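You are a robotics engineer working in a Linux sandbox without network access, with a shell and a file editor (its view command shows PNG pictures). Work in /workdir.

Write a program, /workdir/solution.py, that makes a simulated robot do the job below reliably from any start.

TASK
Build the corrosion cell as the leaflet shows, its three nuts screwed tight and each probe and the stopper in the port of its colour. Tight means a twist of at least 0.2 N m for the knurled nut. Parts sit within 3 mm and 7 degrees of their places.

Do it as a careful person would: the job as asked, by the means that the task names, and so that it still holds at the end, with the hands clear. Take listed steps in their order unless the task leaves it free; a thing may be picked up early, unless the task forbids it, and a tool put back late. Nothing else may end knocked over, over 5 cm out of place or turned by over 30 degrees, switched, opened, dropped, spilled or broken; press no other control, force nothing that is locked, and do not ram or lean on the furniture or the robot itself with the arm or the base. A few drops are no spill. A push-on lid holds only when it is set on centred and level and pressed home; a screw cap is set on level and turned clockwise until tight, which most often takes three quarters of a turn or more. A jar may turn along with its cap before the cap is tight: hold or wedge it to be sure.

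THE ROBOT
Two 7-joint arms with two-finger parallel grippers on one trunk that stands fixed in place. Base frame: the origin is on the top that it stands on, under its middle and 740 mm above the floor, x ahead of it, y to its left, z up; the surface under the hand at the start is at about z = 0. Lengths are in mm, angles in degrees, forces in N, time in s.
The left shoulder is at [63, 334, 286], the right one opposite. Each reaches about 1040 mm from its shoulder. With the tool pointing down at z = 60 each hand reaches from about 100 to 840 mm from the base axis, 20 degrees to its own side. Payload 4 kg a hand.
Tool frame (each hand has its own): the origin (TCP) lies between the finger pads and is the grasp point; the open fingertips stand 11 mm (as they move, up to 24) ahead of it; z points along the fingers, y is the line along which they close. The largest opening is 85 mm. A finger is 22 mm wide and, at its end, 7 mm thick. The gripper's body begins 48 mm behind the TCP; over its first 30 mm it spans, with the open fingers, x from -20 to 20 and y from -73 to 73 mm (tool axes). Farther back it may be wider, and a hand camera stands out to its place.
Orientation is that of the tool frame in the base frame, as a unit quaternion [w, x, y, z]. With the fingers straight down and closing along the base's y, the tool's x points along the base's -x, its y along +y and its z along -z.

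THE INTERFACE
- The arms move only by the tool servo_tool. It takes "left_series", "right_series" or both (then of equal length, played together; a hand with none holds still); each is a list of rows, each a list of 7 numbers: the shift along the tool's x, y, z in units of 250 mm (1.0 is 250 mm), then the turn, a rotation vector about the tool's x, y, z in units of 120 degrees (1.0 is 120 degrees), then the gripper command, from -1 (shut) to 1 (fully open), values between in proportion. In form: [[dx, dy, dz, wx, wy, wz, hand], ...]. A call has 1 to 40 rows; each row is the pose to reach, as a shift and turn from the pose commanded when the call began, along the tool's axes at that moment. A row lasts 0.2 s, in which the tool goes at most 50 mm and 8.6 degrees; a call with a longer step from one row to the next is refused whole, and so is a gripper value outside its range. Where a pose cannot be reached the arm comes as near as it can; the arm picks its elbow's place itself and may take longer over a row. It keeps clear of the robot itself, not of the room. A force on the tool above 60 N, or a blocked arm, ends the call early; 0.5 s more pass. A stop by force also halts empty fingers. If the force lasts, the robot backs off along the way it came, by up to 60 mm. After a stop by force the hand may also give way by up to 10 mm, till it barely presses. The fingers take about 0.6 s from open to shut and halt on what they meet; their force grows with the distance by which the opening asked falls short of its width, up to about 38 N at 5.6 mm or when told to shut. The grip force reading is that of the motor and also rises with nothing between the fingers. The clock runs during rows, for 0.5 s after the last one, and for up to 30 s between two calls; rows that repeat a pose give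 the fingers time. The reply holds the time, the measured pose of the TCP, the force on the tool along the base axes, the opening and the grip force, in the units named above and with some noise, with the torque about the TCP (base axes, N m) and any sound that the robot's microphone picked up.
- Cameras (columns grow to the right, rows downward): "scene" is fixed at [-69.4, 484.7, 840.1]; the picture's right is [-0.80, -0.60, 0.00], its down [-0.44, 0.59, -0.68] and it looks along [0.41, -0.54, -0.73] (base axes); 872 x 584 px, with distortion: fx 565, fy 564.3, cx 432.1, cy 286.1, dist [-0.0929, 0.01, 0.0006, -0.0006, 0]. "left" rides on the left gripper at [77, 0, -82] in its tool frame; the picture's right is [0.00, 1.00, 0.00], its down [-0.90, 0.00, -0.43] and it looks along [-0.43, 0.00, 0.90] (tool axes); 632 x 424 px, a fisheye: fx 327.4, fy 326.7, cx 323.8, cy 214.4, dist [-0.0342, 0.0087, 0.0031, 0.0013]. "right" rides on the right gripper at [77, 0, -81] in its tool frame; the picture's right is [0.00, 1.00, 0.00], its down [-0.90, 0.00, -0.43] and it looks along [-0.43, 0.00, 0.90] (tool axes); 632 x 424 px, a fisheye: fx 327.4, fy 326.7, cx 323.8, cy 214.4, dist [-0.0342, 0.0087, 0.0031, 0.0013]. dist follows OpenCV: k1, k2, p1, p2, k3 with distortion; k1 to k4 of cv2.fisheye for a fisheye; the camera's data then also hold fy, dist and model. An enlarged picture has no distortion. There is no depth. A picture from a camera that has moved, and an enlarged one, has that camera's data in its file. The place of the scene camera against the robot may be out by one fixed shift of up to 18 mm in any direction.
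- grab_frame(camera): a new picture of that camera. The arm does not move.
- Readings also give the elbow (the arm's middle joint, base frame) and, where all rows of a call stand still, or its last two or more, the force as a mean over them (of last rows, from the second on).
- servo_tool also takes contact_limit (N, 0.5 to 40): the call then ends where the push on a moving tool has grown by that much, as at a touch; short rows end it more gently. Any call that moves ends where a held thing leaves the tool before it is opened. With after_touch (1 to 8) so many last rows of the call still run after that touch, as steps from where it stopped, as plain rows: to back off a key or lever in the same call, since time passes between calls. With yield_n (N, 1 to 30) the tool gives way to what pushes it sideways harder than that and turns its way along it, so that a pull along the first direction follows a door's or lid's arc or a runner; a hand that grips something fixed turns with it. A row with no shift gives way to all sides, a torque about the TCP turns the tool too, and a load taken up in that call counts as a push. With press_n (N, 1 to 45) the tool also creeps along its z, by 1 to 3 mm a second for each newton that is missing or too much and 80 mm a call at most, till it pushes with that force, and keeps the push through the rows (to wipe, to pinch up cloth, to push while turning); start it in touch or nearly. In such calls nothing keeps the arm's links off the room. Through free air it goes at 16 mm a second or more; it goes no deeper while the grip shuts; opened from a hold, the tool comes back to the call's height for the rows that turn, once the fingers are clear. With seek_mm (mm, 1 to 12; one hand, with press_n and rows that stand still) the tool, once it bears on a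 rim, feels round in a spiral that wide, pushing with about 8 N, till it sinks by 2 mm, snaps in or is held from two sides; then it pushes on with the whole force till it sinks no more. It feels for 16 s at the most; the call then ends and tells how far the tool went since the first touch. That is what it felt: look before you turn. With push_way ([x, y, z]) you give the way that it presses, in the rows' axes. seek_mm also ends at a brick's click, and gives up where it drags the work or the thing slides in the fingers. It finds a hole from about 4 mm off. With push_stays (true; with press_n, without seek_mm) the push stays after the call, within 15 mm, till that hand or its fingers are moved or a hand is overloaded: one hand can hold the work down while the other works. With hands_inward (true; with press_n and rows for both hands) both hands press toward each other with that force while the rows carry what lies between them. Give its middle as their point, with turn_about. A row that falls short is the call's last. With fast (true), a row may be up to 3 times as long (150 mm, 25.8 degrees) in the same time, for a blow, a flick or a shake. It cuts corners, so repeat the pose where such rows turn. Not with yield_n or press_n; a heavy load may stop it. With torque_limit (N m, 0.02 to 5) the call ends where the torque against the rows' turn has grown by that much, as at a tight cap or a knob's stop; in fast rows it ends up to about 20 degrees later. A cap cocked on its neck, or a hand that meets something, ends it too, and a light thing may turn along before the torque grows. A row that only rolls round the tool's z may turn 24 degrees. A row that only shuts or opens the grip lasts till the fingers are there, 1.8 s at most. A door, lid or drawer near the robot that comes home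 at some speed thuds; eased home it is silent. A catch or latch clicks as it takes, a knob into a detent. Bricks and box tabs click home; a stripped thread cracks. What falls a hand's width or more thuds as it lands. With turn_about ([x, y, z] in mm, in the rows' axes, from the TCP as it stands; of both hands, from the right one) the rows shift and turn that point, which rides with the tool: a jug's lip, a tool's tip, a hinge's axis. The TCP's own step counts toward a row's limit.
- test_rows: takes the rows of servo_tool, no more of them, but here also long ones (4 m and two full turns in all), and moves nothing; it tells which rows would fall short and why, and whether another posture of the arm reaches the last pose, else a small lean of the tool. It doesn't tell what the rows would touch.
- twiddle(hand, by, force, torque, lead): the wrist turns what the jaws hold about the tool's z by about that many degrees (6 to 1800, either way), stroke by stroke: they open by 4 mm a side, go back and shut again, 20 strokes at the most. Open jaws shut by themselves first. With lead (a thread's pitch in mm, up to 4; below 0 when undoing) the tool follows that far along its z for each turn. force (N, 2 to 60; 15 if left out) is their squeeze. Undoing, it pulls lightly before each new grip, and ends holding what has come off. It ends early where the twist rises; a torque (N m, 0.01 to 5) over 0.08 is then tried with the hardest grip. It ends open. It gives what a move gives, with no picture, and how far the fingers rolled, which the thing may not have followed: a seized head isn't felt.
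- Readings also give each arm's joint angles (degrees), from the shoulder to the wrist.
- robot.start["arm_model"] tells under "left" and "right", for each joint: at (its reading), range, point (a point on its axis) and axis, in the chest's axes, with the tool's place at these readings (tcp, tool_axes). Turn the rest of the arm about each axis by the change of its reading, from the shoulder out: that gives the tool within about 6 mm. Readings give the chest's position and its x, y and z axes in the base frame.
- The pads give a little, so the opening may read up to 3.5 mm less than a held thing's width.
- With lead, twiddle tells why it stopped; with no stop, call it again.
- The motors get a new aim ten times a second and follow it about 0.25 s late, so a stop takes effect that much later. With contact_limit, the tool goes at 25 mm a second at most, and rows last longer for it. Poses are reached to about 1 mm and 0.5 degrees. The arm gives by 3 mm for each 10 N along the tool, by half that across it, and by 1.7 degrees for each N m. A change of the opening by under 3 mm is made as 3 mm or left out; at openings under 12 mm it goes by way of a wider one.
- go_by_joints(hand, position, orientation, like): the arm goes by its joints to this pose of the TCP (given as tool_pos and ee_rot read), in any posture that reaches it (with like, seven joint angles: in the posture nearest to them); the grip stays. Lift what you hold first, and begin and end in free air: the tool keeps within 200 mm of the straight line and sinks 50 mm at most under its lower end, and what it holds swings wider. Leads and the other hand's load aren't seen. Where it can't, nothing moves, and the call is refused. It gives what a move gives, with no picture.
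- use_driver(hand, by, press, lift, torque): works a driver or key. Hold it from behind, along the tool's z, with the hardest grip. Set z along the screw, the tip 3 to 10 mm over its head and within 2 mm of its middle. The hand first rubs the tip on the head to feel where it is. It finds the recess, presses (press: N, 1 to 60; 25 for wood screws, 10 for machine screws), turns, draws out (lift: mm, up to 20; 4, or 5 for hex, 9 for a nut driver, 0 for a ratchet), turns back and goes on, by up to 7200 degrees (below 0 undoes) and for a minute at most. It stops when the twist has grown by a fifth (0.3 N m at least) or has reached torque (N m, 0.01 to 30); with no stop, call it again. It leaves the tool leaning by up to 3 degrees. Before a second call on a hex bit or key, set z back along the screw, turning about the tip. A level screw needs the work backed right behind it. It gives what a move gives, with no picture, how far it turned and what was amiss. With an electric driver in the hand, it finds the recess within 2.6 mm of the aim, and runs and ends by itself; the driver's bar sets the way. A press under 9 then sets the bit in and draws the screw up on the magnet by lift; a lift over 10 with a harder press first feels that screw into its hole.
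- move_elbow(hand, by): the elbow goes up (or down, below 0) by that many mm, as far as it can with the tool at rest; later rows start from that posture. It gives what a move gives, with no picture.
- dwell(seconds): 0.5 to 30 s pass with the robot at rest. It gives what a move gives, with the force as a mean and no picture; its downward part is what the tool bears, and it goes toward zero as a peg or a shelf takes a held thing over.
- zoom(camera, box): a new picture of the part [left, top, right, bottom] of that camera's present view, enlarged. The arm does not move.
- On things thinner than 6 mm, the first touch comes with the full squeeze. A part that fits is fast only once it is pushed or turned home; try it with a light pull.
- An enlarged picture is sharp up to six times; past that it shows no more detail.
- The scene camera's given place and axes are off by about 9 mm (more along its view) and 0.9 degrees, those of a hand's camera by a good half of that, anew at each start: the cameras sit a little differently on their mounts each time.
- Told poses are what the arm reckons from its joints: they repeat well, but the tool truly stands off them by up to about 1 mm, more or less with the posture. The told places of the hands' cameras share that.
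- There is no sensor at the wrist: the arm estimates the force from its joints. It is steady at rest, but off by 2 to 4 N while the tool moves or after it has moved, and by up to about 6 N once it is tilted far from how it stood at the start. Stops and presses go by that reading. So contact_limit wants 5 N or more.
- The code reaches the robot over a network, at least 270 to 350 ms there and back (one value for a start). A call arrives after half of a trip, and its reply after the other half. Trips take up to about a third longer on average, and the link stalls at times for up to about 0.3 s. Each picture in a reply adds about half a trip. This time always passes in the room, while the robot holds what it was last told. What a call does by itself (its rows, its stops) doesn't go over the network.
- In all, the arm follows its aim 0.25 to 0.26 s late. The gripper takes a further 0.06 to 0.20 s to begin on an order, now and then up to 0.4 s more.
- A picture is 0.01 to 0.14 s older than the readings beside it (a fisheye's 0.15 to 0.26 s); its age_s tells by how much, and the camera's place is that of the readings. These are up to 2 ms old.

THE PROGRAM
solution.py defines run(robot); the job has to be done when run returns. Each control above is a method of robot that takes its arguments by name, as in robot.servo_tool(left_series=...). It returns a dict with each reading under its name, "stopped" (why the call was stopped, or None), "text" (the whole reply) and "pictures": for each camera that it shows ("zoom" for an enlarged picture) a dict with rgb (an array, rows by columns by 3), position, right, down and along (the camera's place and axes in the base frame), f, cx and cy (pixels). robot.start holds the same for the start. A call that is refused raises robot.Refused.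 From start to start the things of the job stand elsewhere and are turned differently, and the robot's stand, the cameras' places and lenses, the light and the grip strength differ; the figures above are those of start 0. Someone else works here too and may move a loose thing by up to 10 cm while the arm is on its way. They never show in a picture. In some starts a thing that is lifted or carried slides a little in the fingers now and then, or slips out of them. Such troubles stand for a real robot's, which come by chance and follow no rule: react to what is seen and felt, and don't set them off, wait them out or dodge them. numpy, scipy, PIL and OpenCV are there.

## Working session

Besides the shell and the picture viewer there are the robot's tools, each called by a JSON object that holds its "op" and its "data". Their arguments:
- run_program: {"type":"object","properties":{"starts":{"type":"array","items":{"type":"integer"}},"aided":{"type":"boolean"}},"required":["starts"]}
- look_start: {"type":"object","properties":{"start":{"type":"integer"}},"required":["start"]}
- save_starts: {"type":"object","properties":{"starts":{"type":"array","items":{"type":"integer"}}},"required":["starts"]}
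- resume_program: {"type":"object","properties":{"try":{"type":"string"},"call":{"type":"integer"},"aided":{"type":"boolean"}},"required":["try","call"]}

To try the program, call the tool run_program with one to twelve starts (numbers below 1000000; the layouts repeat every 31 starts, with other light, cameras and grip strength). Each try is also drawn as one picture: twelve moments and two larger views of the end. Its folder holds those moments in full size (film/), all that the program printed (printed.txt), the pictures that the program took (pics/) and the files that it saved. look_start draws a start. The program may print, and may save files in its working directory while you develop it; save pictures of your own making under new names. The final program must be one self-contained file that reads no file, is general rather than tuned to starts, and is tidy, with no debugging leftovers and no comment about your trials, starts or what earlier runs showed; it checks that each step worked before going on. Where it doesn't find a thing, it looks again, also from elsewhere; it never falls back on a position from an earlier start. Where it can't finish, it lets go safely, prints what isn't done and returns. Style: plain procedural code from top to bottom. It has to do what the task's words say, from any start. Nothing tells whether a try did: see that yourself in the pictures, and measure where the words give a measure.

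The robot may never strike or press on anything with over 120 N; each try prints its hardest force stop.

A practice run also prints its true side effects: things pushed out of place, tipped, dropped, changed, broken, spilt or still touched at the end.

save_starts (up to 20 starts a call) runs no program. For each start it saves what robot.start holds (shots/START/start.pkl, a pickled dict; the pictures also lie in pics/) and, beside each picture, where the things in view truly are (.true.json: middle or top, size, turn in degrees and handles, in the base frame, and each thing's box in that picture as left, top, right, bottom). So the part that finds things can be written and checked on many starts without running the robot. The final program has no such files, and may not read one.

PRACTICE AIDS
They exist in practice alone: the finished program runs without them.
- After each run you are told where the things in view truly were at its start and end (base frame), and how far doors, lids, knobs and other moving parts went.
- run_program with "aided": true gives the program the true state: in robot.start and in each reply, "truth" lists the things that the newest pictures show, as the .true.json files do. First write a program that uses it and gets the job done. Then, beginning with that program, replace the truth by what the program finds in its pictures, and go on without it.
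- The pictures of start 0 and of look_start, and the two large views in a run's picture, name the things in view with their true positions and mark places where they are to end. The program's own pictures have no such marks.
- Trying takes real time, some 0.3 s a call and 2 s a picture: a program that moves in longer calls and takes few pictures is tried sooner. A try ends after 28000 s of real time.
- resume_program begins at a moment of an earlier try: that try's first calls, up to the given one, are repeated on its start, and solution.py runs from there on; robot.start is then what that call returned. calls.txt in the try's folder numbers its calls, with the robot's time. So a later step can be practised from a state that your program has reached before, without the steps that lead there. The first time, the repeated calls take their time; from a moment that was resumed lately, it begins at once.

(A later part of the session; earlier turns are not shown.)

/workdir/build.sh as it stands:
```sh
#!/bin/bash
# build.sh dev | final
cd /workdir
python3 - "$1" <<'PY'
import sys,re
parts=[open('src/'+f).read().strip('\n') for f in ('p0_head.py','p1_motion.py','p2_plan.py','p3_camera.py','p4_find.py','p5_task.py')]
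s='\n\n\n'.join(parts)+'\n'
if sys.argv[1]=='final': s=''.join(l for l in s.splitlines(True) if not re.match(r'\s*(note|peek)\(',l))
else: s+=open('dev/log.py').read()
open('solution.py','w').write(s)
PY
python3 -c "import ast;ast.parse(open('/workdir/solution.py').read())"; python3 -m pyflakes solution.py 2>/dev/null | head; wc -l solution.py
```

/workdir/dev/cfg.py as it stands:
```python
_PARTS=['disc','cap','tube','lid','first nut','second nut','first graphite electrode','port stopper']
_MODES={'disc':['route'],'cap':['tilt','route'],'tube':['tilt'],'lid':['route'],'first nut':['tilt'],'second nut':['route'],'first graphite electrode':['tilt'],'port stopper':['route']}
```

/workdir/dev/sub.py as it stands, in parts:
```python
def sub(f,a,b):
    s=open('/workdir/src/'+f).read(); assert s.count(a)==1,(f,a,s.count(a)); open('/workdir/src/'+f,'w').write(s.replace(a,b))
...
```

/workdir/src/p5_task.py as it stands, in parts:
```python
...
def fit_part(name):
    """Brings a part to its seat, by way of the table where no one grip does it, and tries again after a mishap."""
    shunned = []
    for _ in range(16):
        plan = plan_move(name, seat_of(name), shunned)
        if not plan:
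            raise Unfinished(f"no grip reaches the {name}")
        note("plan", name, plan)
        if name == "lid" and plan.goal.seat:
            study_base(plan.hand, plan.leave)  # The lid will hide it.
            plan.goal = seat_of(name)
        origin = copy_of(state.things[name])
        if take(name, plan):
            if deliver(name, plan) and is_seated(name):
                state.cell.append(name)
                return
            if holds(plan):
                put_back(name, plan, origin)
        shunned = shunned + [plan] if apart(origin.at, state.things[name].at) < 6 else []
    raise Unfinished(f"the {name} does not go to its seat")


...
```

View /workdir/pics/m.png

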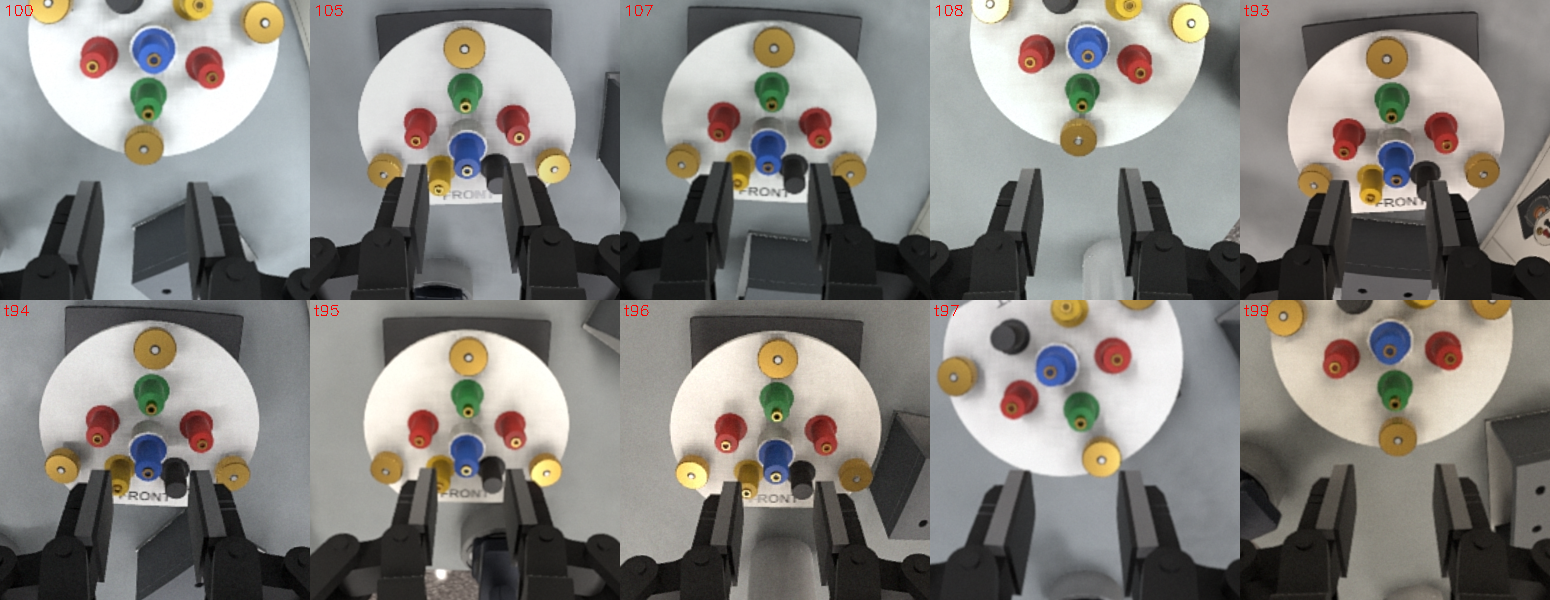

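```bash
cd /workdir; awk '/^## 76[0-9]|^## 7[7-9][0-9]/{f=1} f' runs/019_start94/log.txt | grep -E "^## |truth" | grep -E "plan|found|find_again|after|truth|touch" | awk '$2<1560 || $1=="truth"' | cut -c1-250 | sed -E 's/goal=\{name=[a-z ]* kind=nut //; s/axes=\[\[.*\]\] in_port/in_port/' | uniq -f2 | head -70
```

```text
   truth 72 [([168.0, 222.0, 8.0], 26.0, 0, [0.0, 16.0])]
   truth 74 [([175.0, 207.0, 14.0], 28.0, 90, [0.0, 27.0])]
## 784 953 after second nut
## 784 953 find_again second nut
## 840 995 found second nut [170.82, 215.02, 14.25] [0.48, -0.88, -0.0] 0.76
## 840 997 plan second nut {lean=15 tip=0.00 side=1 skew=90 width=16.00 hand=right take=208.51 leave=450.00 at=[158.0, -140.0, 12.9] in_port=False entry=0.0
   truth 80 [([175.0, 207.0, 14.0], 28.0, 90, [0.0, 27.0])]
   truth 82 [([150.0, 194.0, 120.0], 29.0, 89, [106.0, 133.0])]
   truth 83 [([150.0, -117.0, 106.0], -90.0, 90, [92.0, 119.0])]
   truth 84 [([150.0, -141.0, 23.0], -90.0, 90, [9.0, 36.0])]
## 897 1061 touch second nut [0.14, 0.2, 0.95]
## 901 1064 after second nut
## 901 1064 find_again second nut
## 982 1127 found second nut [157.72, -140.77, 14.39] [-1.0, -0.02, 0.01] 0.81
## 982 1127 plan second nut {lean=40 tip=-89.52 side=1 skew=0 width=26.50 hand=left take=-179.08 leave=0.00 at=[190.0, -160.0, 0.0] in_port=False entry=0.00 seat=
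   truth 91 [([150.0, -141.0, 13.0], -90.0, 90, [0.0, 27.0])]
## 1010 1145 after second nut
## 1010 1145 find_again second nut
## 1075 1193 found second nut [152.76, -146.99, 16.0] [0.0, -0.0, -1.0] 0.83
## 1075 1198 plan second nut {lean=-50 tip=90.00 side=1 skew=0 width=26.50 hand=left take=10.00 leave=180.00 at=[142.0, -140.0, 12.9] in_port=False entry=0.00 s
   truth 101 [([70.0, -162.0, 79.0], -99.0, 180, [71.0, 87.0])]
   truth 102 [([90.0, -140.0, 86.0], 90.0, 90, [69.0, 103.0])]
   truth 103 [([153.0, -140.0, 21.0], 90.0, 90, [4.0, 38.0])]
## 1152 1271 touch second nut [-0.01, -0.42, 1.3]
## 1156 1274 after second nut
   truth 104 [([153.0, -143.0, 14.0], 90.0, 90, [-4.0, 32.0])]
## 1158 1277 plan second nut {lean=0 tip=0.00 side=1 skew=0 width=26.50 hand=left take=0.14 leave=180.00 at=[158.0, -140.0, 12.9] in_port=False entry=0.00 s
   truth 105 [([153.0, -143.0, 14.0], 90.0, 90, [-4.0, 32.0])]
   truth 107 [([153.0, -142.0, 123.0], 90.0, 90, [105.0, 141.0])]
## 1196 1310 after second nut
## 1196 1310 find_again second nut
## 1256 1355 found second nut [64.98, -94.98, 16.0] [0.0, -0.0, -1.0] 0.83
## 1256 1360 plan second nut {lean=40 tip=-90.00 side=1 skew=0 width=26.50 hand=left take=-40.00 leave=-0.00 at=[142.0, -140.0, 12.9] in_port=False entry=0.00 s
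   truth 113 [([65.0, -95.0, 8.0], 33.0, 180, [0.0, 16.0])]
   truth 115 [([119.0, -141.0, 92.0], 33.0, 180, [84.0, 100.0])]
   truth 116 [([76.0, -141.0, 78.0], 90.0, 90, [61.0, 94.0])]
   truth 117 [([151.0, -140.0, 24.0], 90.0, 90, [8.0, 41.0])]
## 1318 1416 touch second nut [0.57, -0.28, -0.83]
## 1322 1420 after second nut
   truth 118 [([151.0, -144.0, 14.0], 90.0, 90, [-5.0, 32.0])]
## 1324 1422 plan second nut {lean=0 tip=-0.00 side=1 skew=0 width=26.50 hand=left take=-0.10 leave=180.00 at=[158.0, -140.0, 12.9] in_port=False entry=0.00
   truth 119 [([151.0, -144.0, 14.0], 90.0, 90, [-5.0, 32.0])]
   truth 121 [([151.0, -145.0, 123.0], 90.0, 90, [105.0, 142.0])]
   truth 122 [([149.0, -140.0, 110.0], -90.0, 90, [92.0, 129.0])]
   truth 123 [([149.0, -140.0, 23.0], -90.0, 90, [5.0, 42.0])]
## 1378 1469 touch second nut [0.43, 0.26, 0.34]
## 1382 1473 after second nut
   truth 124 [([149.0, -138.0, 14.0], -90.0, 90, [-5.0, 32.0])]
## 1383 1475 plan second nut {lean=40 tip=-90.00 side=1 skew=0 width=26.50 hand=left take=179.67 leave=0.00 at=[190.0, -160.0, 0.0] in_port=False entry=0.00 seat=
   truth 125 [([149.0, -138.0, 14.0], -90.0, 90, [-5.0, 32.0])]
## 1404 1488 find_again second nut
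## 1466 1534 found second nut [156.98, -137.85, 14.77] [-1.0, 0.01, 0.01] 0.77
## 1466 1535 plan second nut {lean=-50 tip=89.34 side=1 skew=0 width=26.50 hand=left take=359.26 leave=-170.00 at=[150.0, -120.0, 0.0] in_port=False entry=0.00 se
   truth 132 [([149.0, -138.0, 14.0], -90.0, 90, [-5.0, 32.0])]
   truth 134 [([65.0, -137.0, 84.0], -90.0, 90, [65.0, 103.0])]
   truth 135 [([82.0, -132.0, 92.0], 144.0, 1, [84.0, 100.0])]
   truth 136 [([151.0, -120.0, 17.0], 144.0, 1, [9.0, 25.0])]
## 1538 1596 touch second nut [0.19, 0.45, 0.52]
## 1542 1598 after second nut
   truth 137 [([151.0, -120.0, 8.0], 144.0, 0, [0.0, 16.0])]
## 1543 1600 plan second nut {lean=0 tip=0.00 side=1 skew=0 width=26.50 hand=left take=-100.00 leave=-40.00 at=[254.88, 166.15, 110.16] in_port=False entry=1
   truth 138 [([151.0, -120.0, 8.0], 144.0, 0, [0.0, 16.0])]
   truth 140 [([150.0, -120.0, 118.0], 144.0, 1, [110.0, 126.0])]
   truth 141 [([255.0, 165.0, 179.0], -156.0, 1, [171.0, 187.0])]
   truth 142 [([255.0, 166.0, 139.0], -156.0, 1, [131.0, 147.0])]
   truth 143 [([255.0, 166.0, 118.0], -156.0, 0, [110.0, 126.0])]
   truth 145 [([255.0, 166.0, 112.0], -35.0, 0, [104.0, 120.0])]
   truth 146 [([115.0, 2.0, 8.0], 29.0, 0, [0.0, 16.0])]
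   truth 148 [([144.0, 2.0, 114.0], 29.0, 0, [106.0, 122.0])]
   truth 149 [([165.0, -145.0, 114.0], -31.0, 0, [106.0, 122.0])]
```

```bash
cd /workdir && python3 - <<'EOF'
import sys; sys.path.insert(0,'dev')
from sub import *
sub('p5_task.py','for _ in range(16):','for _ in range(24):')
open('dev/cfg.py','w').write('''_PARTS=['tube','lid','reference electrode','first graphite electrode','port stopper','temperature probe','first nut']
_MODES={'tube':['tilt','tilt','route'],'reference electrode':['route'],'first graphite electrode':['route'],'port stopper':['route'],'temperature probe':['route'],'first nut':['route']}
''')
EOF
./build.sh dev; cat dev/drop.py dev/cfg.py >> solution.py
```

```text
1829 solution.py
```

{"op": "run_program", "data": {"starts": [124,126,129,131,132,134,137,140], "aided": true}}

```text
start 124: the program ran to its end; ended at 2332 s after 915 calls; force stops 0; side effects: none; picture: runs/020_start124/film.png
truly, at the start (base frame, mm): cell base middle [326.0, -121.0, 61.0], turned 25.0 degrees; polished sample disc middle [212.0, 123.0, 7.0], turned 100.0 degrees; masking cap middle [154.0, -48.0, 6.0], turned -12.0 degrees; cell tube middle [312.0, 328.0, 40.0], turned 136.0 degrees; cell lid middle [358.0, 111.0, 15.0], turned -6.0 degrees; graphite electrode middle [408.0, -304.0, 84.0], turned -168.0 degrees; graphite electrode middle [378.0, -413.0, 84.0], turned -168.0 degrees; gas tube middle [368.0, -364.0, 82.0], turned -168.0 degrees; temperature probe middle [429.0, -402.0, 88.0], turned -168.0 degrees; port stopper middle [357.0, -315.0, 105.0], turned -168.0 degrees; reference electrode middle [419.0, -353.0, 72.0], turned -168.0 degrees; knurled nut middle [115.0, -154.0, 8.0], turned -13.0 degrees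; knurled nut middle [254.0, -298.0, 8.0], turned 35.0 degrees; knurled nut middle [145.0, -401.0, 8.0], turned 45.0 degrees; electrode holder middle [393.0, -359.0, 50.0], turned -78.0 degrees; leaflet middle [609.0, -209.0, 133.0], turned -89.0 degrees
truly, at the end (base frame, mm): cell base middle [326.0, -122.0, 61.0], turned 25.0 degrees; polished sample disc middle [214.0, 120.0, 7.0], turned 102.0 degrees; masking cap middle [154.0, -48.0, 6.0], turned -12.0 degrees; cell tube middle [326.0, -122.0, 54.0], turned 17.0 degrees; cell lid middle [322.0, -114.0, 109.0], turned 25.0 degrees; graphite electrode middle [352.0, -97.0, 88.0], turned -88.0 degrees; graphite electrode middle [378.0, -413.0, 84.0], turned -168.0 degrees; gas tube middle [368.0, -364.0, 82.0], turned -168.0 degrees; temperature probe middle [318.0, -157.0, 92.0], turned 110.0 degrees; port stopper middle [350.0, -296.0, 121.0], turned -159.0 degrees; reference electrode middle [483.0, -333.0, 7.0], turned 172.0 degrees; knurled nut middle [115.0, -154.0, 8.0], turned -13.0 degrees; knurled nut middle [297.0, -59.0, 118.0], turned 128.0 degrees; knurled nut middle [145.0, -401.0, 8.0], turned 45.0 degrees; electrode holder middle [393.0, -359.0, 50.0], turned -78.0 degrees; leaflet middle [609.0, -209.0, 133.0], turned -89.0 degrees
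tube route: found [218.0, 158.0, 48.0] 8 0.55 true [([218.0, 158.0, 47.0], 8)]; ok tube 260
ok lid 62
reference electrode route: found [489.0, -292.0, 8.0] 90 0.81 true [([483.0, -333.0, 7.0], 87)]; FAILED reference electrode no grip reaches the reference electrode
first graphite electrode route: found [308.0, -289.0, 10.0] 85 0.73 true [([337.0, -282.0, 7.0], 86)]; ok first graphite electrode 171
port stopper route: found [341.0, -295.0, 13.0] 91 0.67 true [([351.0, -295.0, 121.0], 0)]; FAILED port stopper no grip reaches the port stopper
temperature probe route: found [268.0, -335.0, 8.0] 90 0.65 true [([247.0, -348.0, 9.0], 90)]; found [307.0, 284.0, 8.0] 90 0.68 true [([325.0, 265.0, 8.0], 90)]; found [318.0, -157.0, 117.0] 0 0.73 true [([318.0, -157.0, 92.0], 0)]; ok temperature probe 609
first nut route: found [291.0, -93.0, 113.0] 2 0.89 true [([291.0, -93.0, 112.0], 0)]; ok first nut 507

start 126: the program ran to its end; ended at 2283 s after 924 calls; force stops 0; side effects: none; picture: runs/020_start126/film.png
truly, at the start (base frame, mm): cell base middle [203.0, 45.0, 61.0], turned -90.0 degrees; polished sample disc middle [202.0, 376.0, 7.0], turned 137.0 degrees; masking cap middle [291.0, 333.0, 6.0], turned -64.0 degrees; cell tube middle [171.0, 219.0, 40.0], turned -18.0 degrees; cell lid middle [487.0, 277.0, 15.0], turned 114.0 degrees; graphite electrode middle [340.0, -142.0, 84.0], turned 152.0 degrees; graphite electrode middle [247.0, -206.0, 84.0], turned 152.0 degrees; gas tube middle [271.0, -162.0, 82.0], turned 152.0 degrees; temperature probe middle [294.0, -230.0, 88.0], turned 152.0 degrees; port stopper middle [294.0, -118.0, 105.0], turned 152.0 degrees; reference electrode middle [317.0, -186.0, 72.0], turned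 152.0 degrees; knurled nut middle [367.0, 14.0, 8.0], turned 41.0 degrees; knurled nut middle [453.0, -151.0, 8.0], turned 129.0 degrees; knurled nut middle [166.0, -73.0, 8.0], turned -97.0 degrees; leaflet middle [604.0, -65.0, 133.0], turned -90.0 degrees; electrode holder middle [294.0, -174.0, 50.0], turned -118.0 degrees
truly, at the end (base frame, mm): cell base middle [203.0, 45.0, 61.0], turned -90.0 degrees; polished sample disc middle [202.0, 376.0, 7.0], turned 137.0 degrees; masking cap middle [291.0, 333.0, 6.0], turned -64.0 degrees; cell tube middle [202.0, 45.0, 54.0], turned 39.0 degrees; cell lid middle [212.0, 45.0, 109.0], turned -90.0 degrees; graphite electrode middle [340.0, -142.0, 84.0], turned 152.0 degrees; graphite electrode middle [215.0, 11.0, 88.0], turned -90.0 degrees; gas tube middle [271.0, -162.0, 82.0], turned 152.0 degrees; temperature probe middle [174.0, 67.0, 92.0], turned 1.0 degrees; port stopper middle [254.0, -70.0, 21.0], turned 173.0 degrees; reference electrode middle [40.0, -95.0, 7.0], turned 34.0 degrees; knurled nut middle [367.0, 14.0, 8.0], turned 41.0 degrees; knurled nut middle [453.0, -151.0, 8.0], turned 129.0 degrees; knurled nut middle [166.0, -73.0, 8.0], turned -97.0 degrees; electrode holder middle [294.0, -174.0, 50.0], turned -118.0 degrees
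tube tilt: found [126.0, 231.0, 56.0] 90 0.38 true [([126.0, 230.0, 55.0], 90)]; found [390.0, 120.0, 55.0] 90 0.32 true [([390.0, 120.0, 55.0], 90)]; ok tube 421
ok lid 77
reference electrode route: found [109.0, -70.0, 10.0] 88 0.81 true [([78.0, -98.0, 7.0], 87)]; found [24.0, -57.0, 10.0] 88 0.82 true [([40.0, -95.0, 7.0], 87)]; FAILED reference electrode no grip reaches the reference electrode
first graphite electrode route: found [391.0, -46.0, 10.0] 85 0.82 true [([412.0, -68.0, 7.0], 86)]; found [390.0, -55.0, 10.0] 85 0.83 true [([411.0, -76.0, 7.0], 86)]; ok first graphite electrode 523
port stopper route: found [524.0, -53.0, 26.0] 105 0.61 true [([254.0, -70.0, 21.0], 0)]; FAILED port stopper no grip reaches the port stopper
temperature probe route: found [170.0, -149.0, 10.0] 91 0.67 true [([196.0, -150.0, 9.0], 90)]; ok temperature probe 254

start 129: the program ran to its end; ended at 2067 s after 771 calls; force stops 0; side effects: none; picture: runs/020_start129/film.png
truly, at the start (base frame, mm): cell base middle [296.0, 93.0, 61.0], turned -89.0 degrees; polished sample disc middle [362.0, 513.0, 7.0], turned 15.0 degrees; masking cap middle [241.0, 496.0, 6.0], turned 146.0 degrees; cell tube middle [43.0, 150.0, 40.0], turned 179.0 degrees; cell lid middle [504.0, 347.0, 15.0], turned 108.0 degrees; graphite electrode middle [344.0, -56.0, 84.0], turned -177.0 degrees; graphite electrode middle [297.0, -158.0, 84.0], turned -177.0 degrees; gas tube middle [295.0, -108.0, 82.0], turned -177.0 degrees; temperature probe middle [349.0, -156.0, 88.0], turned -177.0 degrees; port stopper middle [293.0, -58.0, 105.0], turned -177.0 degrees; reference electrode middle [347.0, -106.0, 72.0], turned -177.0 degrees; knurled nut middle [219.0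, -221.0, 8.0], turned 27.0 degrees; knurled nut middle [442.0, 38.0, 8.0], turned 91.0 degrees; knurled nut middle [194.0, -58.0, 8.0], turned -141.0 degrees; electrode holder middle [321.0, -107.0, 50.0], turned -87.0 degrees; leaflet middle [595.0, -74.0, 133.0], turned -87.0 degrees
truly, at the end (base frame, mm): cell base middle [296.0, 93.0, 61.0], turned -89.0 degrees; polished sample disc middle [362.0, 513.0, 7.0], turned 15.0 degrees; masking cap middle [241.0, 496.0, 6.0], turned 146.0 degrees; cell tube middle [296.0, 92.0, 54.0], turned 72.0 degrees; cell lid middle [305.0, 93.0, 109.0], turned -89.0 degrees; graphite electrode middle [386.0, -7.0, 7.0], turned 80.0 degrees; graphite electrode middle [297.0, -158.0, 84.0], turned -177.0 degrees; gas tube middle [295.0, -108.0, 82.0], turned -177.0 degrees; temperature probe middle [286.0, 47.0, 146.0], turned 157.0 degrees; port stopper middle [317.0, 61.0, 113.0], turned -166.0 degrees; reference electrode middle [326.0, -18.0, 7.0], turned 87.0 degrees; knurled nut middle [219.0, -221.0, 8.0], turned 27.0 degrees; knurled nut middle [442.0, 38.0, 8.0], turned 91.0 degrees; knurled nut middle [365.0, 93.0, 118.0], turned 38.0 degrees; electrode holder middle [321.0, -107.0, 50.0], turned -87.0 degrees; leaflet middle [595.0, -74.0, 133.0], turned -87.0 degrees
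tube tilt: found [131.0, 223.0, 55.0] 90 0.41 true [([132.0, 223.0, 55.0], 90)]; ok tube 327
ok lid 75
reference electrode route: found [285.0, -9.0, 11.0] 86 0.81 true [([326.0, -11.0, 7.0], 87)]; FAILED reference electrode no grip reaches the reference electrode
first graphite electrode route: found [357.0, -2.0, 10.0] 85 0.72 true [([386.0, -7.0, 7.0], 86)]; FAILED first graphite electrode no grip reaches the first graphite electrode
port stopper route: found [353.0, -34.0, 10.0] 81 0.63 true [([317.0, 61.0, 113.0], 90)]; FAILED port stopper no grip reaches the port stopper
temperature probe route: FAILED temperature probe the temperature probe is nowhere to be seen
first nut route: found [359.0, 137.0, 112.0] 179 0.77 true [([359.0, 137.0, 112.0], 180)]; found [149.0, -125.0, 13.0] 90 0.67 true [([148.0, -125.0, 14.0], 90)]; ok first nut 506

start 131: the program ran to its end; ended at 832 s after 279 calls; force stops 0; side effects: none; picture: runs/020_start131/film.png
truly, at the start (base frame, mm): cell base middle [341.0, 172.0, 61.0], turned 155.0 degrees; polished sample disc middle [126.0, 410.0, 7.0], turned -115.0 degrees; masking cap middle [291.0, 446.0, 6.0], turned 26.0 degrees; cell tube middle [59.0, 137.0, 40.0], turned 75.0 degrees; cell lid middle [522.0, 450.0, 15.0], turned 53.0 degrees; graphite electrode middle [316.0, -64.0, 84.0], turned -166.0 degrees; graphite electrode middle [289.0, -174.0, 84.0], turned -166.0 degrees; gas tube middle [277.0, -125.0, 82.0], turned -166.0 degrees; temperature probe middle [340.0, -162.0, 88.0], turned -166.0 degrees; port stopper middle [266.0, -77.0, 105.0], turned -166.0 degrees; reference electrode middle [328.0, -113.0, 72.0], turned -166.0 degrees; knurled nut middle [438.0, -37.0, 8.0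], turned 63.0 degrees; knurled nut middle [174.0, -9.0, 8.0], turned -77.0 degrees; knurled nut middle [129.0, -129.0, 8.0], turned -100.0 degrees; leaflet middle [588.0, -28.0, 133.0], turned -84.0 degrees; electrode holder middle [303.0, -119.0, 50.0], turned -76.0 degrees
truly, at the end (base frame, mm): cell base middle [341.0, 172.0, 61.0], turned 155.0 degrees; polished sample disc middle [126.0, 410.0, 7.0], turned -115.0 degrees; masking cap middle [291.0, 446.0, 6.0], turned 26.0 degrees; cell tube middle [304.0, 77.0, 77.0], turned 131.0 degrees; cell lid middle [522.0, 450.0, 15.0], turned 53.0 degrees; graphite electrode middle [316.0, -64.0, 84.0], turned -166.0 degrees; graphite electrode middle [289.0, -174.0, 84.0], turned -166.0 degrees; gas tube middle [277.0, -125.0, 82.0], turned -166.0 degrees; temperature probe middle [340.0, -162.0, 88.0], turned -166.0 degrees; port stopper middle [266.0, -77.0, 105.0], turned -166.0 degrees; reference electrode middle [328.0, -113.0, 72.0], turned -166.0 degrees; knurled nut middle [438.0, -37.0, 8.0], turned 63.0 degrees; knurled nut middle [174.0, -9.0, 8.0], turned -77.0 degrees; knurled nut middle [129.0, -129.0, 8.0], turned -100.0 degrees; steel coupon middle [309.0, -665.0, 116.0], turned -89.0 degrees; steel coupon middle [370.0, -664.0, 116.0], turned -91.0 degrees
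tube tilt: FAILED tube the tube is nowhere to be seen

start 132: the program ran to its end; ended at 2204 s after 819 calls; force stops 0; side effects: none; picture: runs/020_start132/film.png
truly, at the start (base frame, mm): cell base middle [298.0, -13.0, 61.0], turned -85.0 degrees; polished sample disc middle [199.0, 343.0, 7.0], turned -21.0 degrees; masking cap middle [366.0, 256.0, 6.0], turned 76.0 degrees; cell tube middle [209.0, 208.0, 40.0], turned -41.0 degrees; cell lid middle [499.0, 289.0, 15.0], turned 99.0 degrees; graphite electrode middle [392.0, -164.0, 84.0], turned 176.0 degrees; graphite electrode middle [334.0, -260.0, 84.0], turned 176.0 degrees; gas tube middle [337.0, -210.0, 82.0], turned 176.0 degrees; temperature probe middle [385.0, -263.0, 88.0], turned 176.0 degrees; port stopper middle [340.0, -160.0, 105.0], turned 176.0 degrees; reference electrode middle [389.0, -213.0, 72.0], turned 176.0 degrees; knurled nut middle [154.0, -18.0, 8.0], turned 23.0 degrees; knurled nut middle [426.0, -77.0, 8.0], turned 91.0 degrees; knurled nut middle [314.0, -373.0, 8.0], turned -13.0 degrees; electrode holder middle [363.0, -212.0, 50.0], turned -94.0 degrees; leaflet middle [567.0, -136.0, 133.0], turned -93.0 degrees
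truly, at the end (base frame, mm): cell base middle [298.0, -13.0, 61.0], turned -85.0 degrees; polished sample disc middle [199.0, 343.0, 7.0], turned -21.0 degrees; masking cap middle [366.0, 256.0, 6.0], turned 76.0 degrees; cell tube middle [298.0, -14.0, 54.0], turned -62.0 degrees; cell lid middle [307.0, -12.0, 109.0], turned -85.0 degrees; graphite electrode middle [440.0, -151.0, 7.0], turned 27.0 degrees; graphite electrode middle [334.0, -260.0, 84.0], turned 176.0 degrees; gas tube middle [337.0, -210.0, 82.0], turned 176.0 degrees; temperature probe middle [229.0, -316.0, 9.0], turned -3.0 degrees; port stopper middle [271.0, -37.0, 109.0], turned 64.0 degrees; reference electrode middle [165.0, -47.0, 7.0], turned -18.0 degrees; knurled nut middle [154.0, -18.0, 8.0], turned 23.0 degrees; knurled nut middle [426.0, -77.0, 8.0], turned 91.0 degrees; knurled nut middle [367.0, -7.0, 118.0], turned 93.0 degrees; electrode holder middle [363.0, -212.0, 50.0], turned -94.0 degrees; leaflet middle [567.0, -136.0, 133.0], turned -93.0 degrees
tube route: found [263.0, 149.0, 40.0] 0 0.36 true [([263.0, 148.0, 40.0], 0)]; ok tube 205
found [523.0, 223.0, 15.0] 0 0.97 true [([515.0, 222.0, 15.0], 0)]; ok lid 193
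reference electrode route: FAILED reference electrode the reference electrode is nowhere to be seen
first graphite electrode route: found [429.0, -124.0, 11.0] 85 0.70 true [([440.0, -151.0, 7.0], 86)]; FAILED first graphite electrode no grip reaches the first graphite electrode
port stopper route: found [177.0, -133.0, 8.0] 90 0.77 true [([169.0, -133.0, 9.0], 90)]; ok port stopper 238
temperature probe route: FAILED temperature probe the temperature probe is nowhere to be seen
first nut route: found [358.0, -61.0, 113.0] 4 0.80 true [([358.0, -61.0, 112.0], 0)]; ok first nut 158

start 134: the program ran to its end; ended at 3031 s after 1058 calls; force stops 0; side effects: none; picture: runs/020_start134/film.png
truly, at the start (base frame, mm): cell base middle [279.0, -41.0, 61.0], turned 176.0 degrees; polished sample disc middle [42.0, 202.0, 7.0], turned -112.0 degrees; masking cap middle [282.0, 282.0, 6.0], turned -135.0 degrees; cell tube middle [228.0, 165.0, 40.0], turned 12.0 degrees; cell lid middle [429.0, 209.0, 15.0], turned -90.0 degrees; graphite electrode middle [250.0, -224.0, 84.0], turned -161.0 degrees; graphite electrode middle [233.0, -336.0, 84.0], turned -161.0 degrees; gas tube middle [217.0, -288.0, 82.0], turned -161.0 degrees; temperature probe middle [283.0, -319.0, 88.0], turned -161.0 degrees; port stopper middle [201.0, -241.0, 105.0], turned -161.0 degrees; reference electrode middle [266.0, -272.0, 72.0], turned -161.0 degrees; knurled nut middle [126.0, -87.0, 8.0], turned -40.0 degrees; knurled nut middle [442.0, -72.0, 8.0], turned -98.0 degrees; knurled nut middle [453.0, -212.0, 8.0], turned -118.0 degrees; electrode holder middle [242.0, -280.0, 50.0], turned -71.0 degrees; leaflet middle [604.0, -115.0, 133.0], turned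 -90.0 degrees
truly, at the end (base frame, mm): cell base middle [279.0, -41.0, 61.0], turned 176.0 degrees; polished sample disc middle [42.0, 202.0, 7.0], turned -112.0 degrees; masking cap middle [282.0, 282.0, 6.0], turned -135.0 degrees; cell tube middle [279.0, -41.0, 54.0], turned 42.0 degrees; cell lid middle [279.0, -49.0, 109.0], turned 176.0 degrees; graphite electrode middle [508.0, -330.0, 7.0], turned 56.0 degrees; graphite electrode middle [233.0, -336.0, 84.0], turned -161.0 degrees; gas tube middle [217.0, -288.0, 82.0], turned -161.0 degrees; temperature probe middle [318.0, -60.0, 146.0], turned -88.0 degrees; port stopper middle [229.0, -132.0, 21.0], turned 170.0 degrees; reference electrode middle [318.0, -136.0, 16.0], turned 140.0 degrees; knurled nut middle [126.0, -87.0, 8.0], turned -40.0 degrees; knurled nut middle [442.0, -72.0, 8.0], turned -98.0 degrees; knurled nut middle [453.0, -212.0, 8.0], turned -118.0 degrees; steel coupon middle [308.0, -765.0, 116.0], turned -89.0 degrees; steel coupon middle [370.0, -764.0, 116.0], turned -91.0 degrees
tube tilt: found [299.0, 165.0, 40.0] 0 0.44 true [([299.0, 165.0, 40.0], 0)]; ok tube 212
ok lid 71
reference electrode route: found [352.0, -115.0, 26.0] 77 0.79 true [([317.0, -136.0, 16.0], 77)]; FAILED reference electrode no grip reaches the reference electrode
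first graphite electrode route: found [316.0, -45.0, 113.0] 0 0.44 true [([224.0, -84.0, 150.0], 1)]; found [316.0, -49.0, 113.0] 0 0.41 true [([224.0, -84.0, 150.0], 1)]; FAILED first graphite electrode clock
port stopper route: found [527.0, -104.0, 9.0] 92 0.56 true [([229.0, -132.0, 21.0], 0)]; FAILED port stopper no grip reaches the port stopper
temperature probe route: found [298.0, -49.0, 112.0] 90 0.41 true [([318.0, -60.0, 146.0], 0)]; found [299.0, -49.0, 108.0] 90 0.53 true [([318.0, -60.0, 146.0], 0)]; FAILED temperature probe clock

start 137: the program ran to its end; ended at 1720 s after 658 calls; force stops 0; side effects: none; picture: runs/020_start137/film.png
truly, at the start (base frame, mm): cell base middle [376.0, 11.0, 61.0], turned 75.0 degrees; polished sample disc middle [264.0, 240.0, 7.0], turned 172.0 degrees; masking cap middle [200.0, 117.0, 6.0], turned 88.0 degrees; cell tube middle [248.0, 343.0, 40.0], turned -99.0 degrees; cell lid middle [466.0, 302.0, 15.0], turned 118.0 degrees; graphite electrode middle [421.0, -161.0, 84.0], turned 169.0 degrees; graphite electrode middle [351.0, -249.0, 84.0], turned 169.0 degrees; gas tube middle [361.0, -200.0, 82.0], turned 169.0 degrees; temperature probe middle [402.0, -259.0, 88.0], turned 169.0 degrees; port stopper middle [370.0, -151.0, 105.0], turned 169.0 degrees; reference electrode middle [412.0, -210.0, 72.0], turned 169.0 degrees; knurled nut middle [226.0, 27.0, 8.0], turned 10.0 degrees; knurled nut middle [89.0, -218.0, 8.0], turned -157.0 degrees; knurled nut middle [370.0, -380.0, 8.0], turned -13.0 degrees; electrode holder middle [386.0, -205.0, 50.0], turned -101.0 degrees; leaflet middle [602.0, -98.0, 133.0], turned -90.0 degrees
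truly, at the end (base frame, mm): cell base middle [376.0, 11.0, 61.0], turned 75.0 degrees; polished sample disc middle [264.0, 240.0, 7.0], turned 172.0 degrees; masking cap middle [200.0, 117.0, 6.0], turned 88.0 degrees; cell tube middle [376.0, 11.0, 54.0], turned -41.0 degrees; cell lid middle [368.0, 13.0, 109.0], turned 75.0 degrees; graphite electrode middle [421.0, -161.0, 84.0], turned 169.0 degrees; graphite electrode middle [213.0, -2.0, 7.0], turned 117.0 degrees; gas tube middle [361.0, -200.0, 82.0], turned 169.0 degrees; temperature probe middle [481.0, -39.0, 13.0], turned -137.0 degrees; port stopper middle [487.0, 46.0, 9.0], turned -10.0 degrees; reference electrode middle [446.0, -128.0, 7.0], turned -113.0 degrees; knurled nut middle [226.0, 27.0, 8.0], turned 10.0 degrees; knurled nut middle [309.0, 29.0, 118.0], turned -72.0 degrees; knurled nut middle [370.0, -380.0, 8.0], turned -13.0 degrees; electrode holder middle [386.0, -205.0, 50.0], turned -101.0 degrees; steel coupon middle [309.0, -715.0, 116.0], turned -89.0 degrees
tube tilt: found [381.0, 195.0, 55.0] 90 0.39 true [([381.0, 194.0, 55.0], 90)]; found [170.0, -121.0, 55.0] 90 0.36 true [([170.0, -122.0, 55.0], 90)]; ok tube 430
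ok lid 67
reference electrode route: found [409.0, -111.0, 10.0] 87 0.83 true [([447.0, -127.0, 7.0], 87)]; FAILED reference electrode no grip reaches the reference electrode
first graphite electrode route: found [240.0, 8.0, 11.0] 85 0.74 true [([213.0, -2.0, 7.0], 86)]; FAILED first graphite electrode no grip reaches the first graphite electrode
port stopper route: found [485.0, 39.0, 8.0] 90 0.67 true [([487.0, 46.0, 9.0], 90)]; FAILED port stopper no grip reaches the port stopper
temperature probe route: found [493.0, -61.0, 10.0] 82 0.71 true [([480.0, -39.0, 13.0], 97)]; FAILED temperature probe no grip reaches the temperature probe
first nut route: found [364.0, 126.0, 14.0] 90 0.70 true [([364.0, 125.0, 14.0], 90)]; found [427.0, 205.0, 13.0] 90 0.66 true [([428.0, 204.0, 14.0], 90)]; ok first nut 503

start 140: the program ran to its end; ended at 1811 s after 669 calls; force stops 0; side effects: none; picture: runs/020_start140/film.png
truly, at the start (base frame, mm): cell base middle [299.0, 10.0, 61.0], turned -88.0 degrees; polished sample disc middle [109.0, 105.0, 7.0], turned 85.0 degrees; masking cap middle [205.0, 435.0, 6.0], turned -82.0 degrees; cell tube middle [232.0, 262.0, 40.0], turned -166.0 degrees; cell lid middle [454.0, 276.0, 15.0], turned -126.0 degrees; graphite electrode middle [374.0, -140.0, 84.0], turned 177.0 degrees; graphite electrode middle [317.0, -237.0, 84.0], turned 177.0 degrees; gas tube middle [319.0, -187.0, 82.0], turned 177.0 degrees; temperature probe middle [369.0, -240.0, 88.0], turned 177.0 degrees; port stopper middle [322.0, -137.0, 105.0], turned 177.0 degrees; reference electrode middle [371.0, -190.0, 72.0], turned 177.0 degrees; knurled nut middle [387.0, -346.0, 8.0], turned 19.0 degrees; knurled nut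 middle [251.0, -328.0, 8.0], turned -80.0 degrees; knurled nut middle [459.0, -14.0, 8.0], turned -171.0 degrees; electrode holder middle [345.0, -189.0, 50.0], turned -93.0 degrees; leaflet middle [604.0, -74.0, 133.0], turned -88.0 degrees
truly, at the end (base frame, mm): cell base middle [299.0, 10.0, 61.0], turned -88.0 degrees; polished sample disc middle [109.0, 105.0, 7.0], turned 85.0 degrees; masking cap middle [205.0, 435.0, 6.0], turned -82.0 degrees; cell tube middle [299.0, 10.0, 54.0], turned -80.0 degrees; cell lid middle [307.0, 10.0, 109.0], turned -88.0 degrees; graphite electrode middle [374.0, -140.0, 84.0], turned 177.0 degrees; graphite electrode middle [311.0, -24.0, 88.0], turned 25.0 degrees; gas tube middle [319.0, -187.0, 82.0], turned 177.0 degrees; temperature probe middle [261.0, -118.0, 9.0], turned 147.0 degrees; port stopper middle [260.0, -14.0, 113.0], turned -151.0 degrees; reference electrode middle [490.0, 53.0, 7.0], turned 178.0 degrees; knurled nut middle [484.0, -31.0, 14.0], turned -9.0 degrees; knurled nut middle [251.0, -328.0, 8.0], turned -80.0 degrees; knurled nut middle [459.0, -14.0, 8.0], turned -170.0 degrees; steel coupon middle [309.0, -715.0, 116.0], turned -89.0 degrees; steel coupon middle [370.0, -714.0, 116.0], turned -91.0 degrees
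tube tilt: found [270.0, 303.0, 40.0] 0 0.58 true [([270.0, 303.0, 40.0], 0)]; ok tube 217
ok lid 73
reference electrode route: found [483.0, -22.0, 10.0] 88 0.77 true [([487.0, 19.0, 7.0], 87)]; FAILED reference electrode no grip reaches the reference electrode
first graphite electrode route: found [430.0, -88.0, 10.0] 85 0.76 true [([415.0, -63.0, 7.0], 86)]; found [349.0, 253.0, 10.0] 85 0.76 true [([320.0, 255.0, 7.0], 86)]; ok first graphite electrode 313
port stopper route: found [525.0, -24.0, 28.0] 90 0.66 true [([260.0, -14.0, 113.0], 90)]; FAILED port stopper no grip reaches the port stopper
temperature probe route: found [275.0, -95.0, 10.0] 84 0.68 true [([261.0, -118.0, 9.0], 90)]; FAILED temperature probe no grip reaches the temperature probe
first nut route: FAILED first nut the first nut is nowhere to be seen
```

```bash
cd /workdir && ./build.sh dev && cp -r src dev/src_020; cat dev/off.py; for r in 132 140 131; do echo == $r; grep -E "^## " runs/020_start$r/log.txt | awk '/dropped/{f=1} f; /found|failed/{f=0}' | grep -vE " (cal|survey|after) " | cut -c1-170 | awk '/dropped/{n=0; buf=""} {n++; if(n<=14) buf=buf"\n"$0} /failed/{print buf; print "... (" n " lines)", $0}'; done
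```

```text
1829 solution.py
import sys,time,pickle,os,re
sys.path.insert(0,'/workdir/dev')
for f in ('p0_head.py','p1_motion.py','p2_plan.py','p3_camera.py','p4_find.py'):
    if os.path.exists('/workdir/src/'+f): exec(compile(open('/workdir/src/'+f).read(),f,'exec'))
from truth import *
from show import tile
np.set_printoptions(precision=2,suppress=True,linewidth=200)
RUNS=['011_start%d'%s for s in (1,2,3,6,7,10,11,12,14,18)]
def note(*a): pass
def load(run,cal=True):
    state.M=pickle.load(open(f'/workdir/runs/{run}/meta.pkl','rb')); state.run=run
    state.mounts={h:np.zeros(6) for h in HANDS}; state.calibrated=dict.fromkeys(HANDS,False); state.things={}; state.table_tone={}
    f=f'/workdir/runs/{run}/mounts.pkl'
    if cal and os.path.exists(f): state.mounts=pickle.load(open(f,'rb')); state.calibrated=dict.fromkeys(HANDS,True)
    elif cal and np.any(state.M[-1]['mount']):
        for m in state.M: state.mounts[m['hand']]=m['mount']
        state.calibrated=dict.fromkeys(HANDS,True)
    return state.M
def view(i):
    m=state.M[i]; pic=dict(m['picture']); pic['rgb']=cv2.imread(f'/workdir/runs/{state.run}/v{i:03d}.png')[...,::-1].copy()
    return make_view(m['hand'],pic,m['p'],m['width'])
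def things_at(i):
    out={}
    for n,v in state.M[i]['things'].items():
        out[n]=new_thing(n,v[1],0 if np.ndim(v[2]) else v[2])
        if np.ndim(v[2]): out[n].axes=v[2]
        if len(v)>3: vars(out[n]).update(v[3])
    return out
def tags(pat): return [i for i,m in enumerate(state.M) if re.search(pat,' '.join(map(str,m['tag'])))]
def draw(v,thing,size=None):
    e=seen_edges(thing,v)[0]; al=outline(thing,thing.axes.T@(v.eye-thing.at)); uv=project(v,on(thing,e[:,:3])); a=project(v,on(thing,al[:,:3]))
    c=(a.min(0)+a.max(0))/2; half=(a.max(0)-a.min(0)).max()/2*1.15+6; size=size or 300; k=size/2/half
    A=np.array([[k,0,size/2-k*c[0]],[0,k,size/2-k*c[1]]]); im=cv2.warpAffine(v.picture['rgb'][...,::-1].copy(),A,(size,size),flags=cv2.INTER_CUBIC)
    for q in uv@A[:,:2].T+A[:,2]: cv2.circle(im,tuple(np.rint(q*16).astype(int)),12,(255,0,255),-1,cv2.LINE_AA,4)
    return im
== 132

## 601 598 dropped reference electrode route
## 601 598 find_again reference electrode
## 624 619 candidate reference electrode [311.13, -42.6, 260.14] best [315.61, -35.72, 273.14] 0.11 0.13 149
## 624 620 candidate reference electrode [336.0, -108.0, 0.0] best [328.1, -111.05, 15.42] 82.88 0.76 28
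## 624 621 candidate reference electrode [309.0, -90.0, 104.26] best [318.45, -100.91, 112.41] 90.00 0.32 259
## 624 623 candidate reference electrode [303.0, -96.0, 104.26] best [296.94, -86.26, 112.41] 90.00 0.29 276
## 624 624 candidate reference electrode [273.0, -156.0, 0.0] best [283.29, -157.51, 8.15] 90.00 0.23 194
## 624 625 candidate reference electrode [318.0, -111.0, 0.0] best [323.05, -108.6, 8.15] 90.00 0.69 27
## 624 627 candidate reference electrode [279.0, -141.0, 0.0] best [278.19, -129.44, 12.51] 77.95 0.46 75
## 676 668 candidate reference electrode [336.0, -108.0, 0.0] best [330.49, -113.2, 8.15] 90.00 0.39 72
## 722 702 candidate reference electrode [318.0, -111.0, 0.0] best [329.79, -107.16, 25.05] 82.80 0.46 126
## 768 743 candidate reference electrode [311.13, -42.6, 260.14] best [315.61, -35.72, 273.14] 0.11 0.13 149
## 768 745 candidate reference electrode [297.0, 0.0, 104.26] best [305.0, 4.79, 112.41] 90.00 0.28 154
## 768 749 candidate reference electrode [285.0, -12.0, 100.0] best [284.63, -15.39, 108.15] 90.00 0.35 161
... (22 lines) ## 1028 966 failed reference electrode the reference electrode is nowhere to be seen

## 1472 1341 dropped temperature probe route
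## 1472 1341 find_again temperature probe
## 1498 1365 candidate temperature probe [234.13, -169.46, 209.36] best [238.64, -171.51, 222.36] 0.24 0.11 151
## 1498 1367 candidate temperature probe [228.0, -174.0, 0.0] best [232.69, -169.5, 13.0] 0.00 0.33 153
## 1498 1368 candidate temperature probe [156.0, -21.0, 14.0] best [165.8, -26.94, 27.0] 0.00 0.40 80
## 1498 1369 candidate temperature probe [162.0, -27.0, 14.0] best [152.71, -23.54, 27.0] 0.00 0.39 102
## 1498 1370 candidate temperature probe [312.0, -369.0, 14.0] best [309.32, -372.16, 27.0] 0.00 0.37 112
## 1498 1371 candidate temperature probe [276.0, 3.0, 100.0] best [279.0, 3.2, 108.15] 90.00 0.40 85
## 1498 1373 candidate temperature probe [261.0, 0.0, 100.0] best [266.77, -1.73, 113.0] 0.00 0.46 38
## 1556 1416 candidate temperature probe [228.0, -174.0, 0.0] best [222.44, -174.22, 13.0] 0.00 0.17 154
## 1601 1453 candidate temperature probe [156.0, -21.0, 14.0] best [146.84, -16.06, 27.0] 0.00 0.17 120
## 1642 1502 candidate temperature probe [234.13, -169.46, 209.36] best [238.64, -171.51, 222.36] 0.24 0.11 151
## 1642 1503 candidate temperature probe [261.0, 0.0, 100.0] best [250.94, -2.44, 108.15] 90.00 0.29 173
## 1642 1505 candidate temperature probe [270.0, 12.0, 100.0] best [268.77, 9.31, 113.0] 0.00 0.24 114
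... (33 lines) ## 2034 1849 failed temperature probe the temperature probe is nowhere to be seen
== 140

## 1230 1176 dropped first nut route
## 1230 1176 find_again first nut
## 1254 1197 candidate first nut [437.37, -240.91, 170.83] best [446.15, -245.05, 178.83] 0.12 0.16 226
## 1254 1198 candidate first nut [486.0, -30.0, 14.0] best [484.17, -32.58, 26.9] 90.00 0.66 172
## 1254 1200 candidate first nut [459.0, -21.0, 14.0] best [460.1, -20.62, 22.0] 0.00 0.70 156
## 1254 1201 candidate first nut [261.0, -324.0, 14.0] best [260.01, -324.4, 22.0] 0.00 0.73 235
## 1254 1203 candidate first nut [492.0, -24.0, 0.0] best [483.78, -25.34, 12.9] 90.00 0.81 134
## 1254 1204 candidate first nut [267.0, 24.0, 100.0] best [273.86, 26.59, 108.0] 180.00 0.60 166
## 1254 1206 candidate first nut [276.0, 21.0, 100.0] best [273.81, 26.58, 108.0] 180.00 0.65 120
## 1305 1238 candidate first nut [261.0, -324.0, 14.0] best [257.39, -327.01, 22.0] 0.00 0.25 233
## 1350 1270 candidate first nut [459.0, -21.0, 14.0] best [459.38, -13.53, 22.0] 0.00 0.30 233
## 1396 1318 candidate first nut [437.37, -240.91, 170.83] best [446.15, -245.05, 178.83] 0.12 0.16 226
## 1396 1322 candidate first nut [252.0, -327.0, 14.0] best [251.98, -327.7, 22.0] 0.00 0.28 233
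## 1396 1324 candidate first nut [459.0, -15.0, 14.0] best [459.29, -13.46, 22.0] 0.00 0.30 232
... (35 lines) ## 1800 1707 failed first nut the first nut is nowhere to be seen
== 131

## 246 294 dropped tube tilt
## 246 294 find_again tube
## 273 316 candidate tube [279.05, 95.28, 163.45] best [260.33, 66.08, 189.93] 48.56 0.08 1164
## 273 320 candidate tube [300.0, 66.0, 0.0] best [300.73, 69.64, 55.78] 95.35 0.20 1051
## 273 325 candidate tube [303.0, 54.0, 0.0] best [299.14, 63.26, 55.2] 90.00 0.17 1069
## 273 335 candidate tube [306.0, 96.0, 14.0] best [309.19, 84.78, 69.2] 90.00 0.19 1164
## 273 343 candidate tube [336.0, 138.0, 14.0] best [342.28, 140.55, 69.2] 90.00 0.22 1039
## 327 378 candidate tube [300.0, 66.0, 0.0] best [309.13, 64.05, 57.74] 90.01 0.15 1054
## 366 406 candidate tube [306.0, 96.0, 14.0] best [309.47, 85.43, 69.2] 90.00 0.16 1160
## 414 446 candidate tube [279.05, 95.28, 163.45] best [275.36, 58.72, 189.93] 48.56 0.11 1036
## 414 451 candidate tube [294.0, 72.0, 0.0] best [304.18, 66.52, 55.2] 90.00 0.15 1055
## 414 456 candidate tube [303.0, 54.0, 0.0] best [312.73, 65.21, 61.19] 92.53 0.17 1058
## 466 493 candidate tube [294.0, 72.0, 0.0] best [295.59, 63.07, 55.2] 90.00 0.15 1050
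## 505 521 candidate tube [303.0, 54.0, 0.0] best [308.72, 64.01, 55.2] 90.00 0.17 1087
... (23 lines) ## 818 799 failed tube the tube is nowhere to be seen
```

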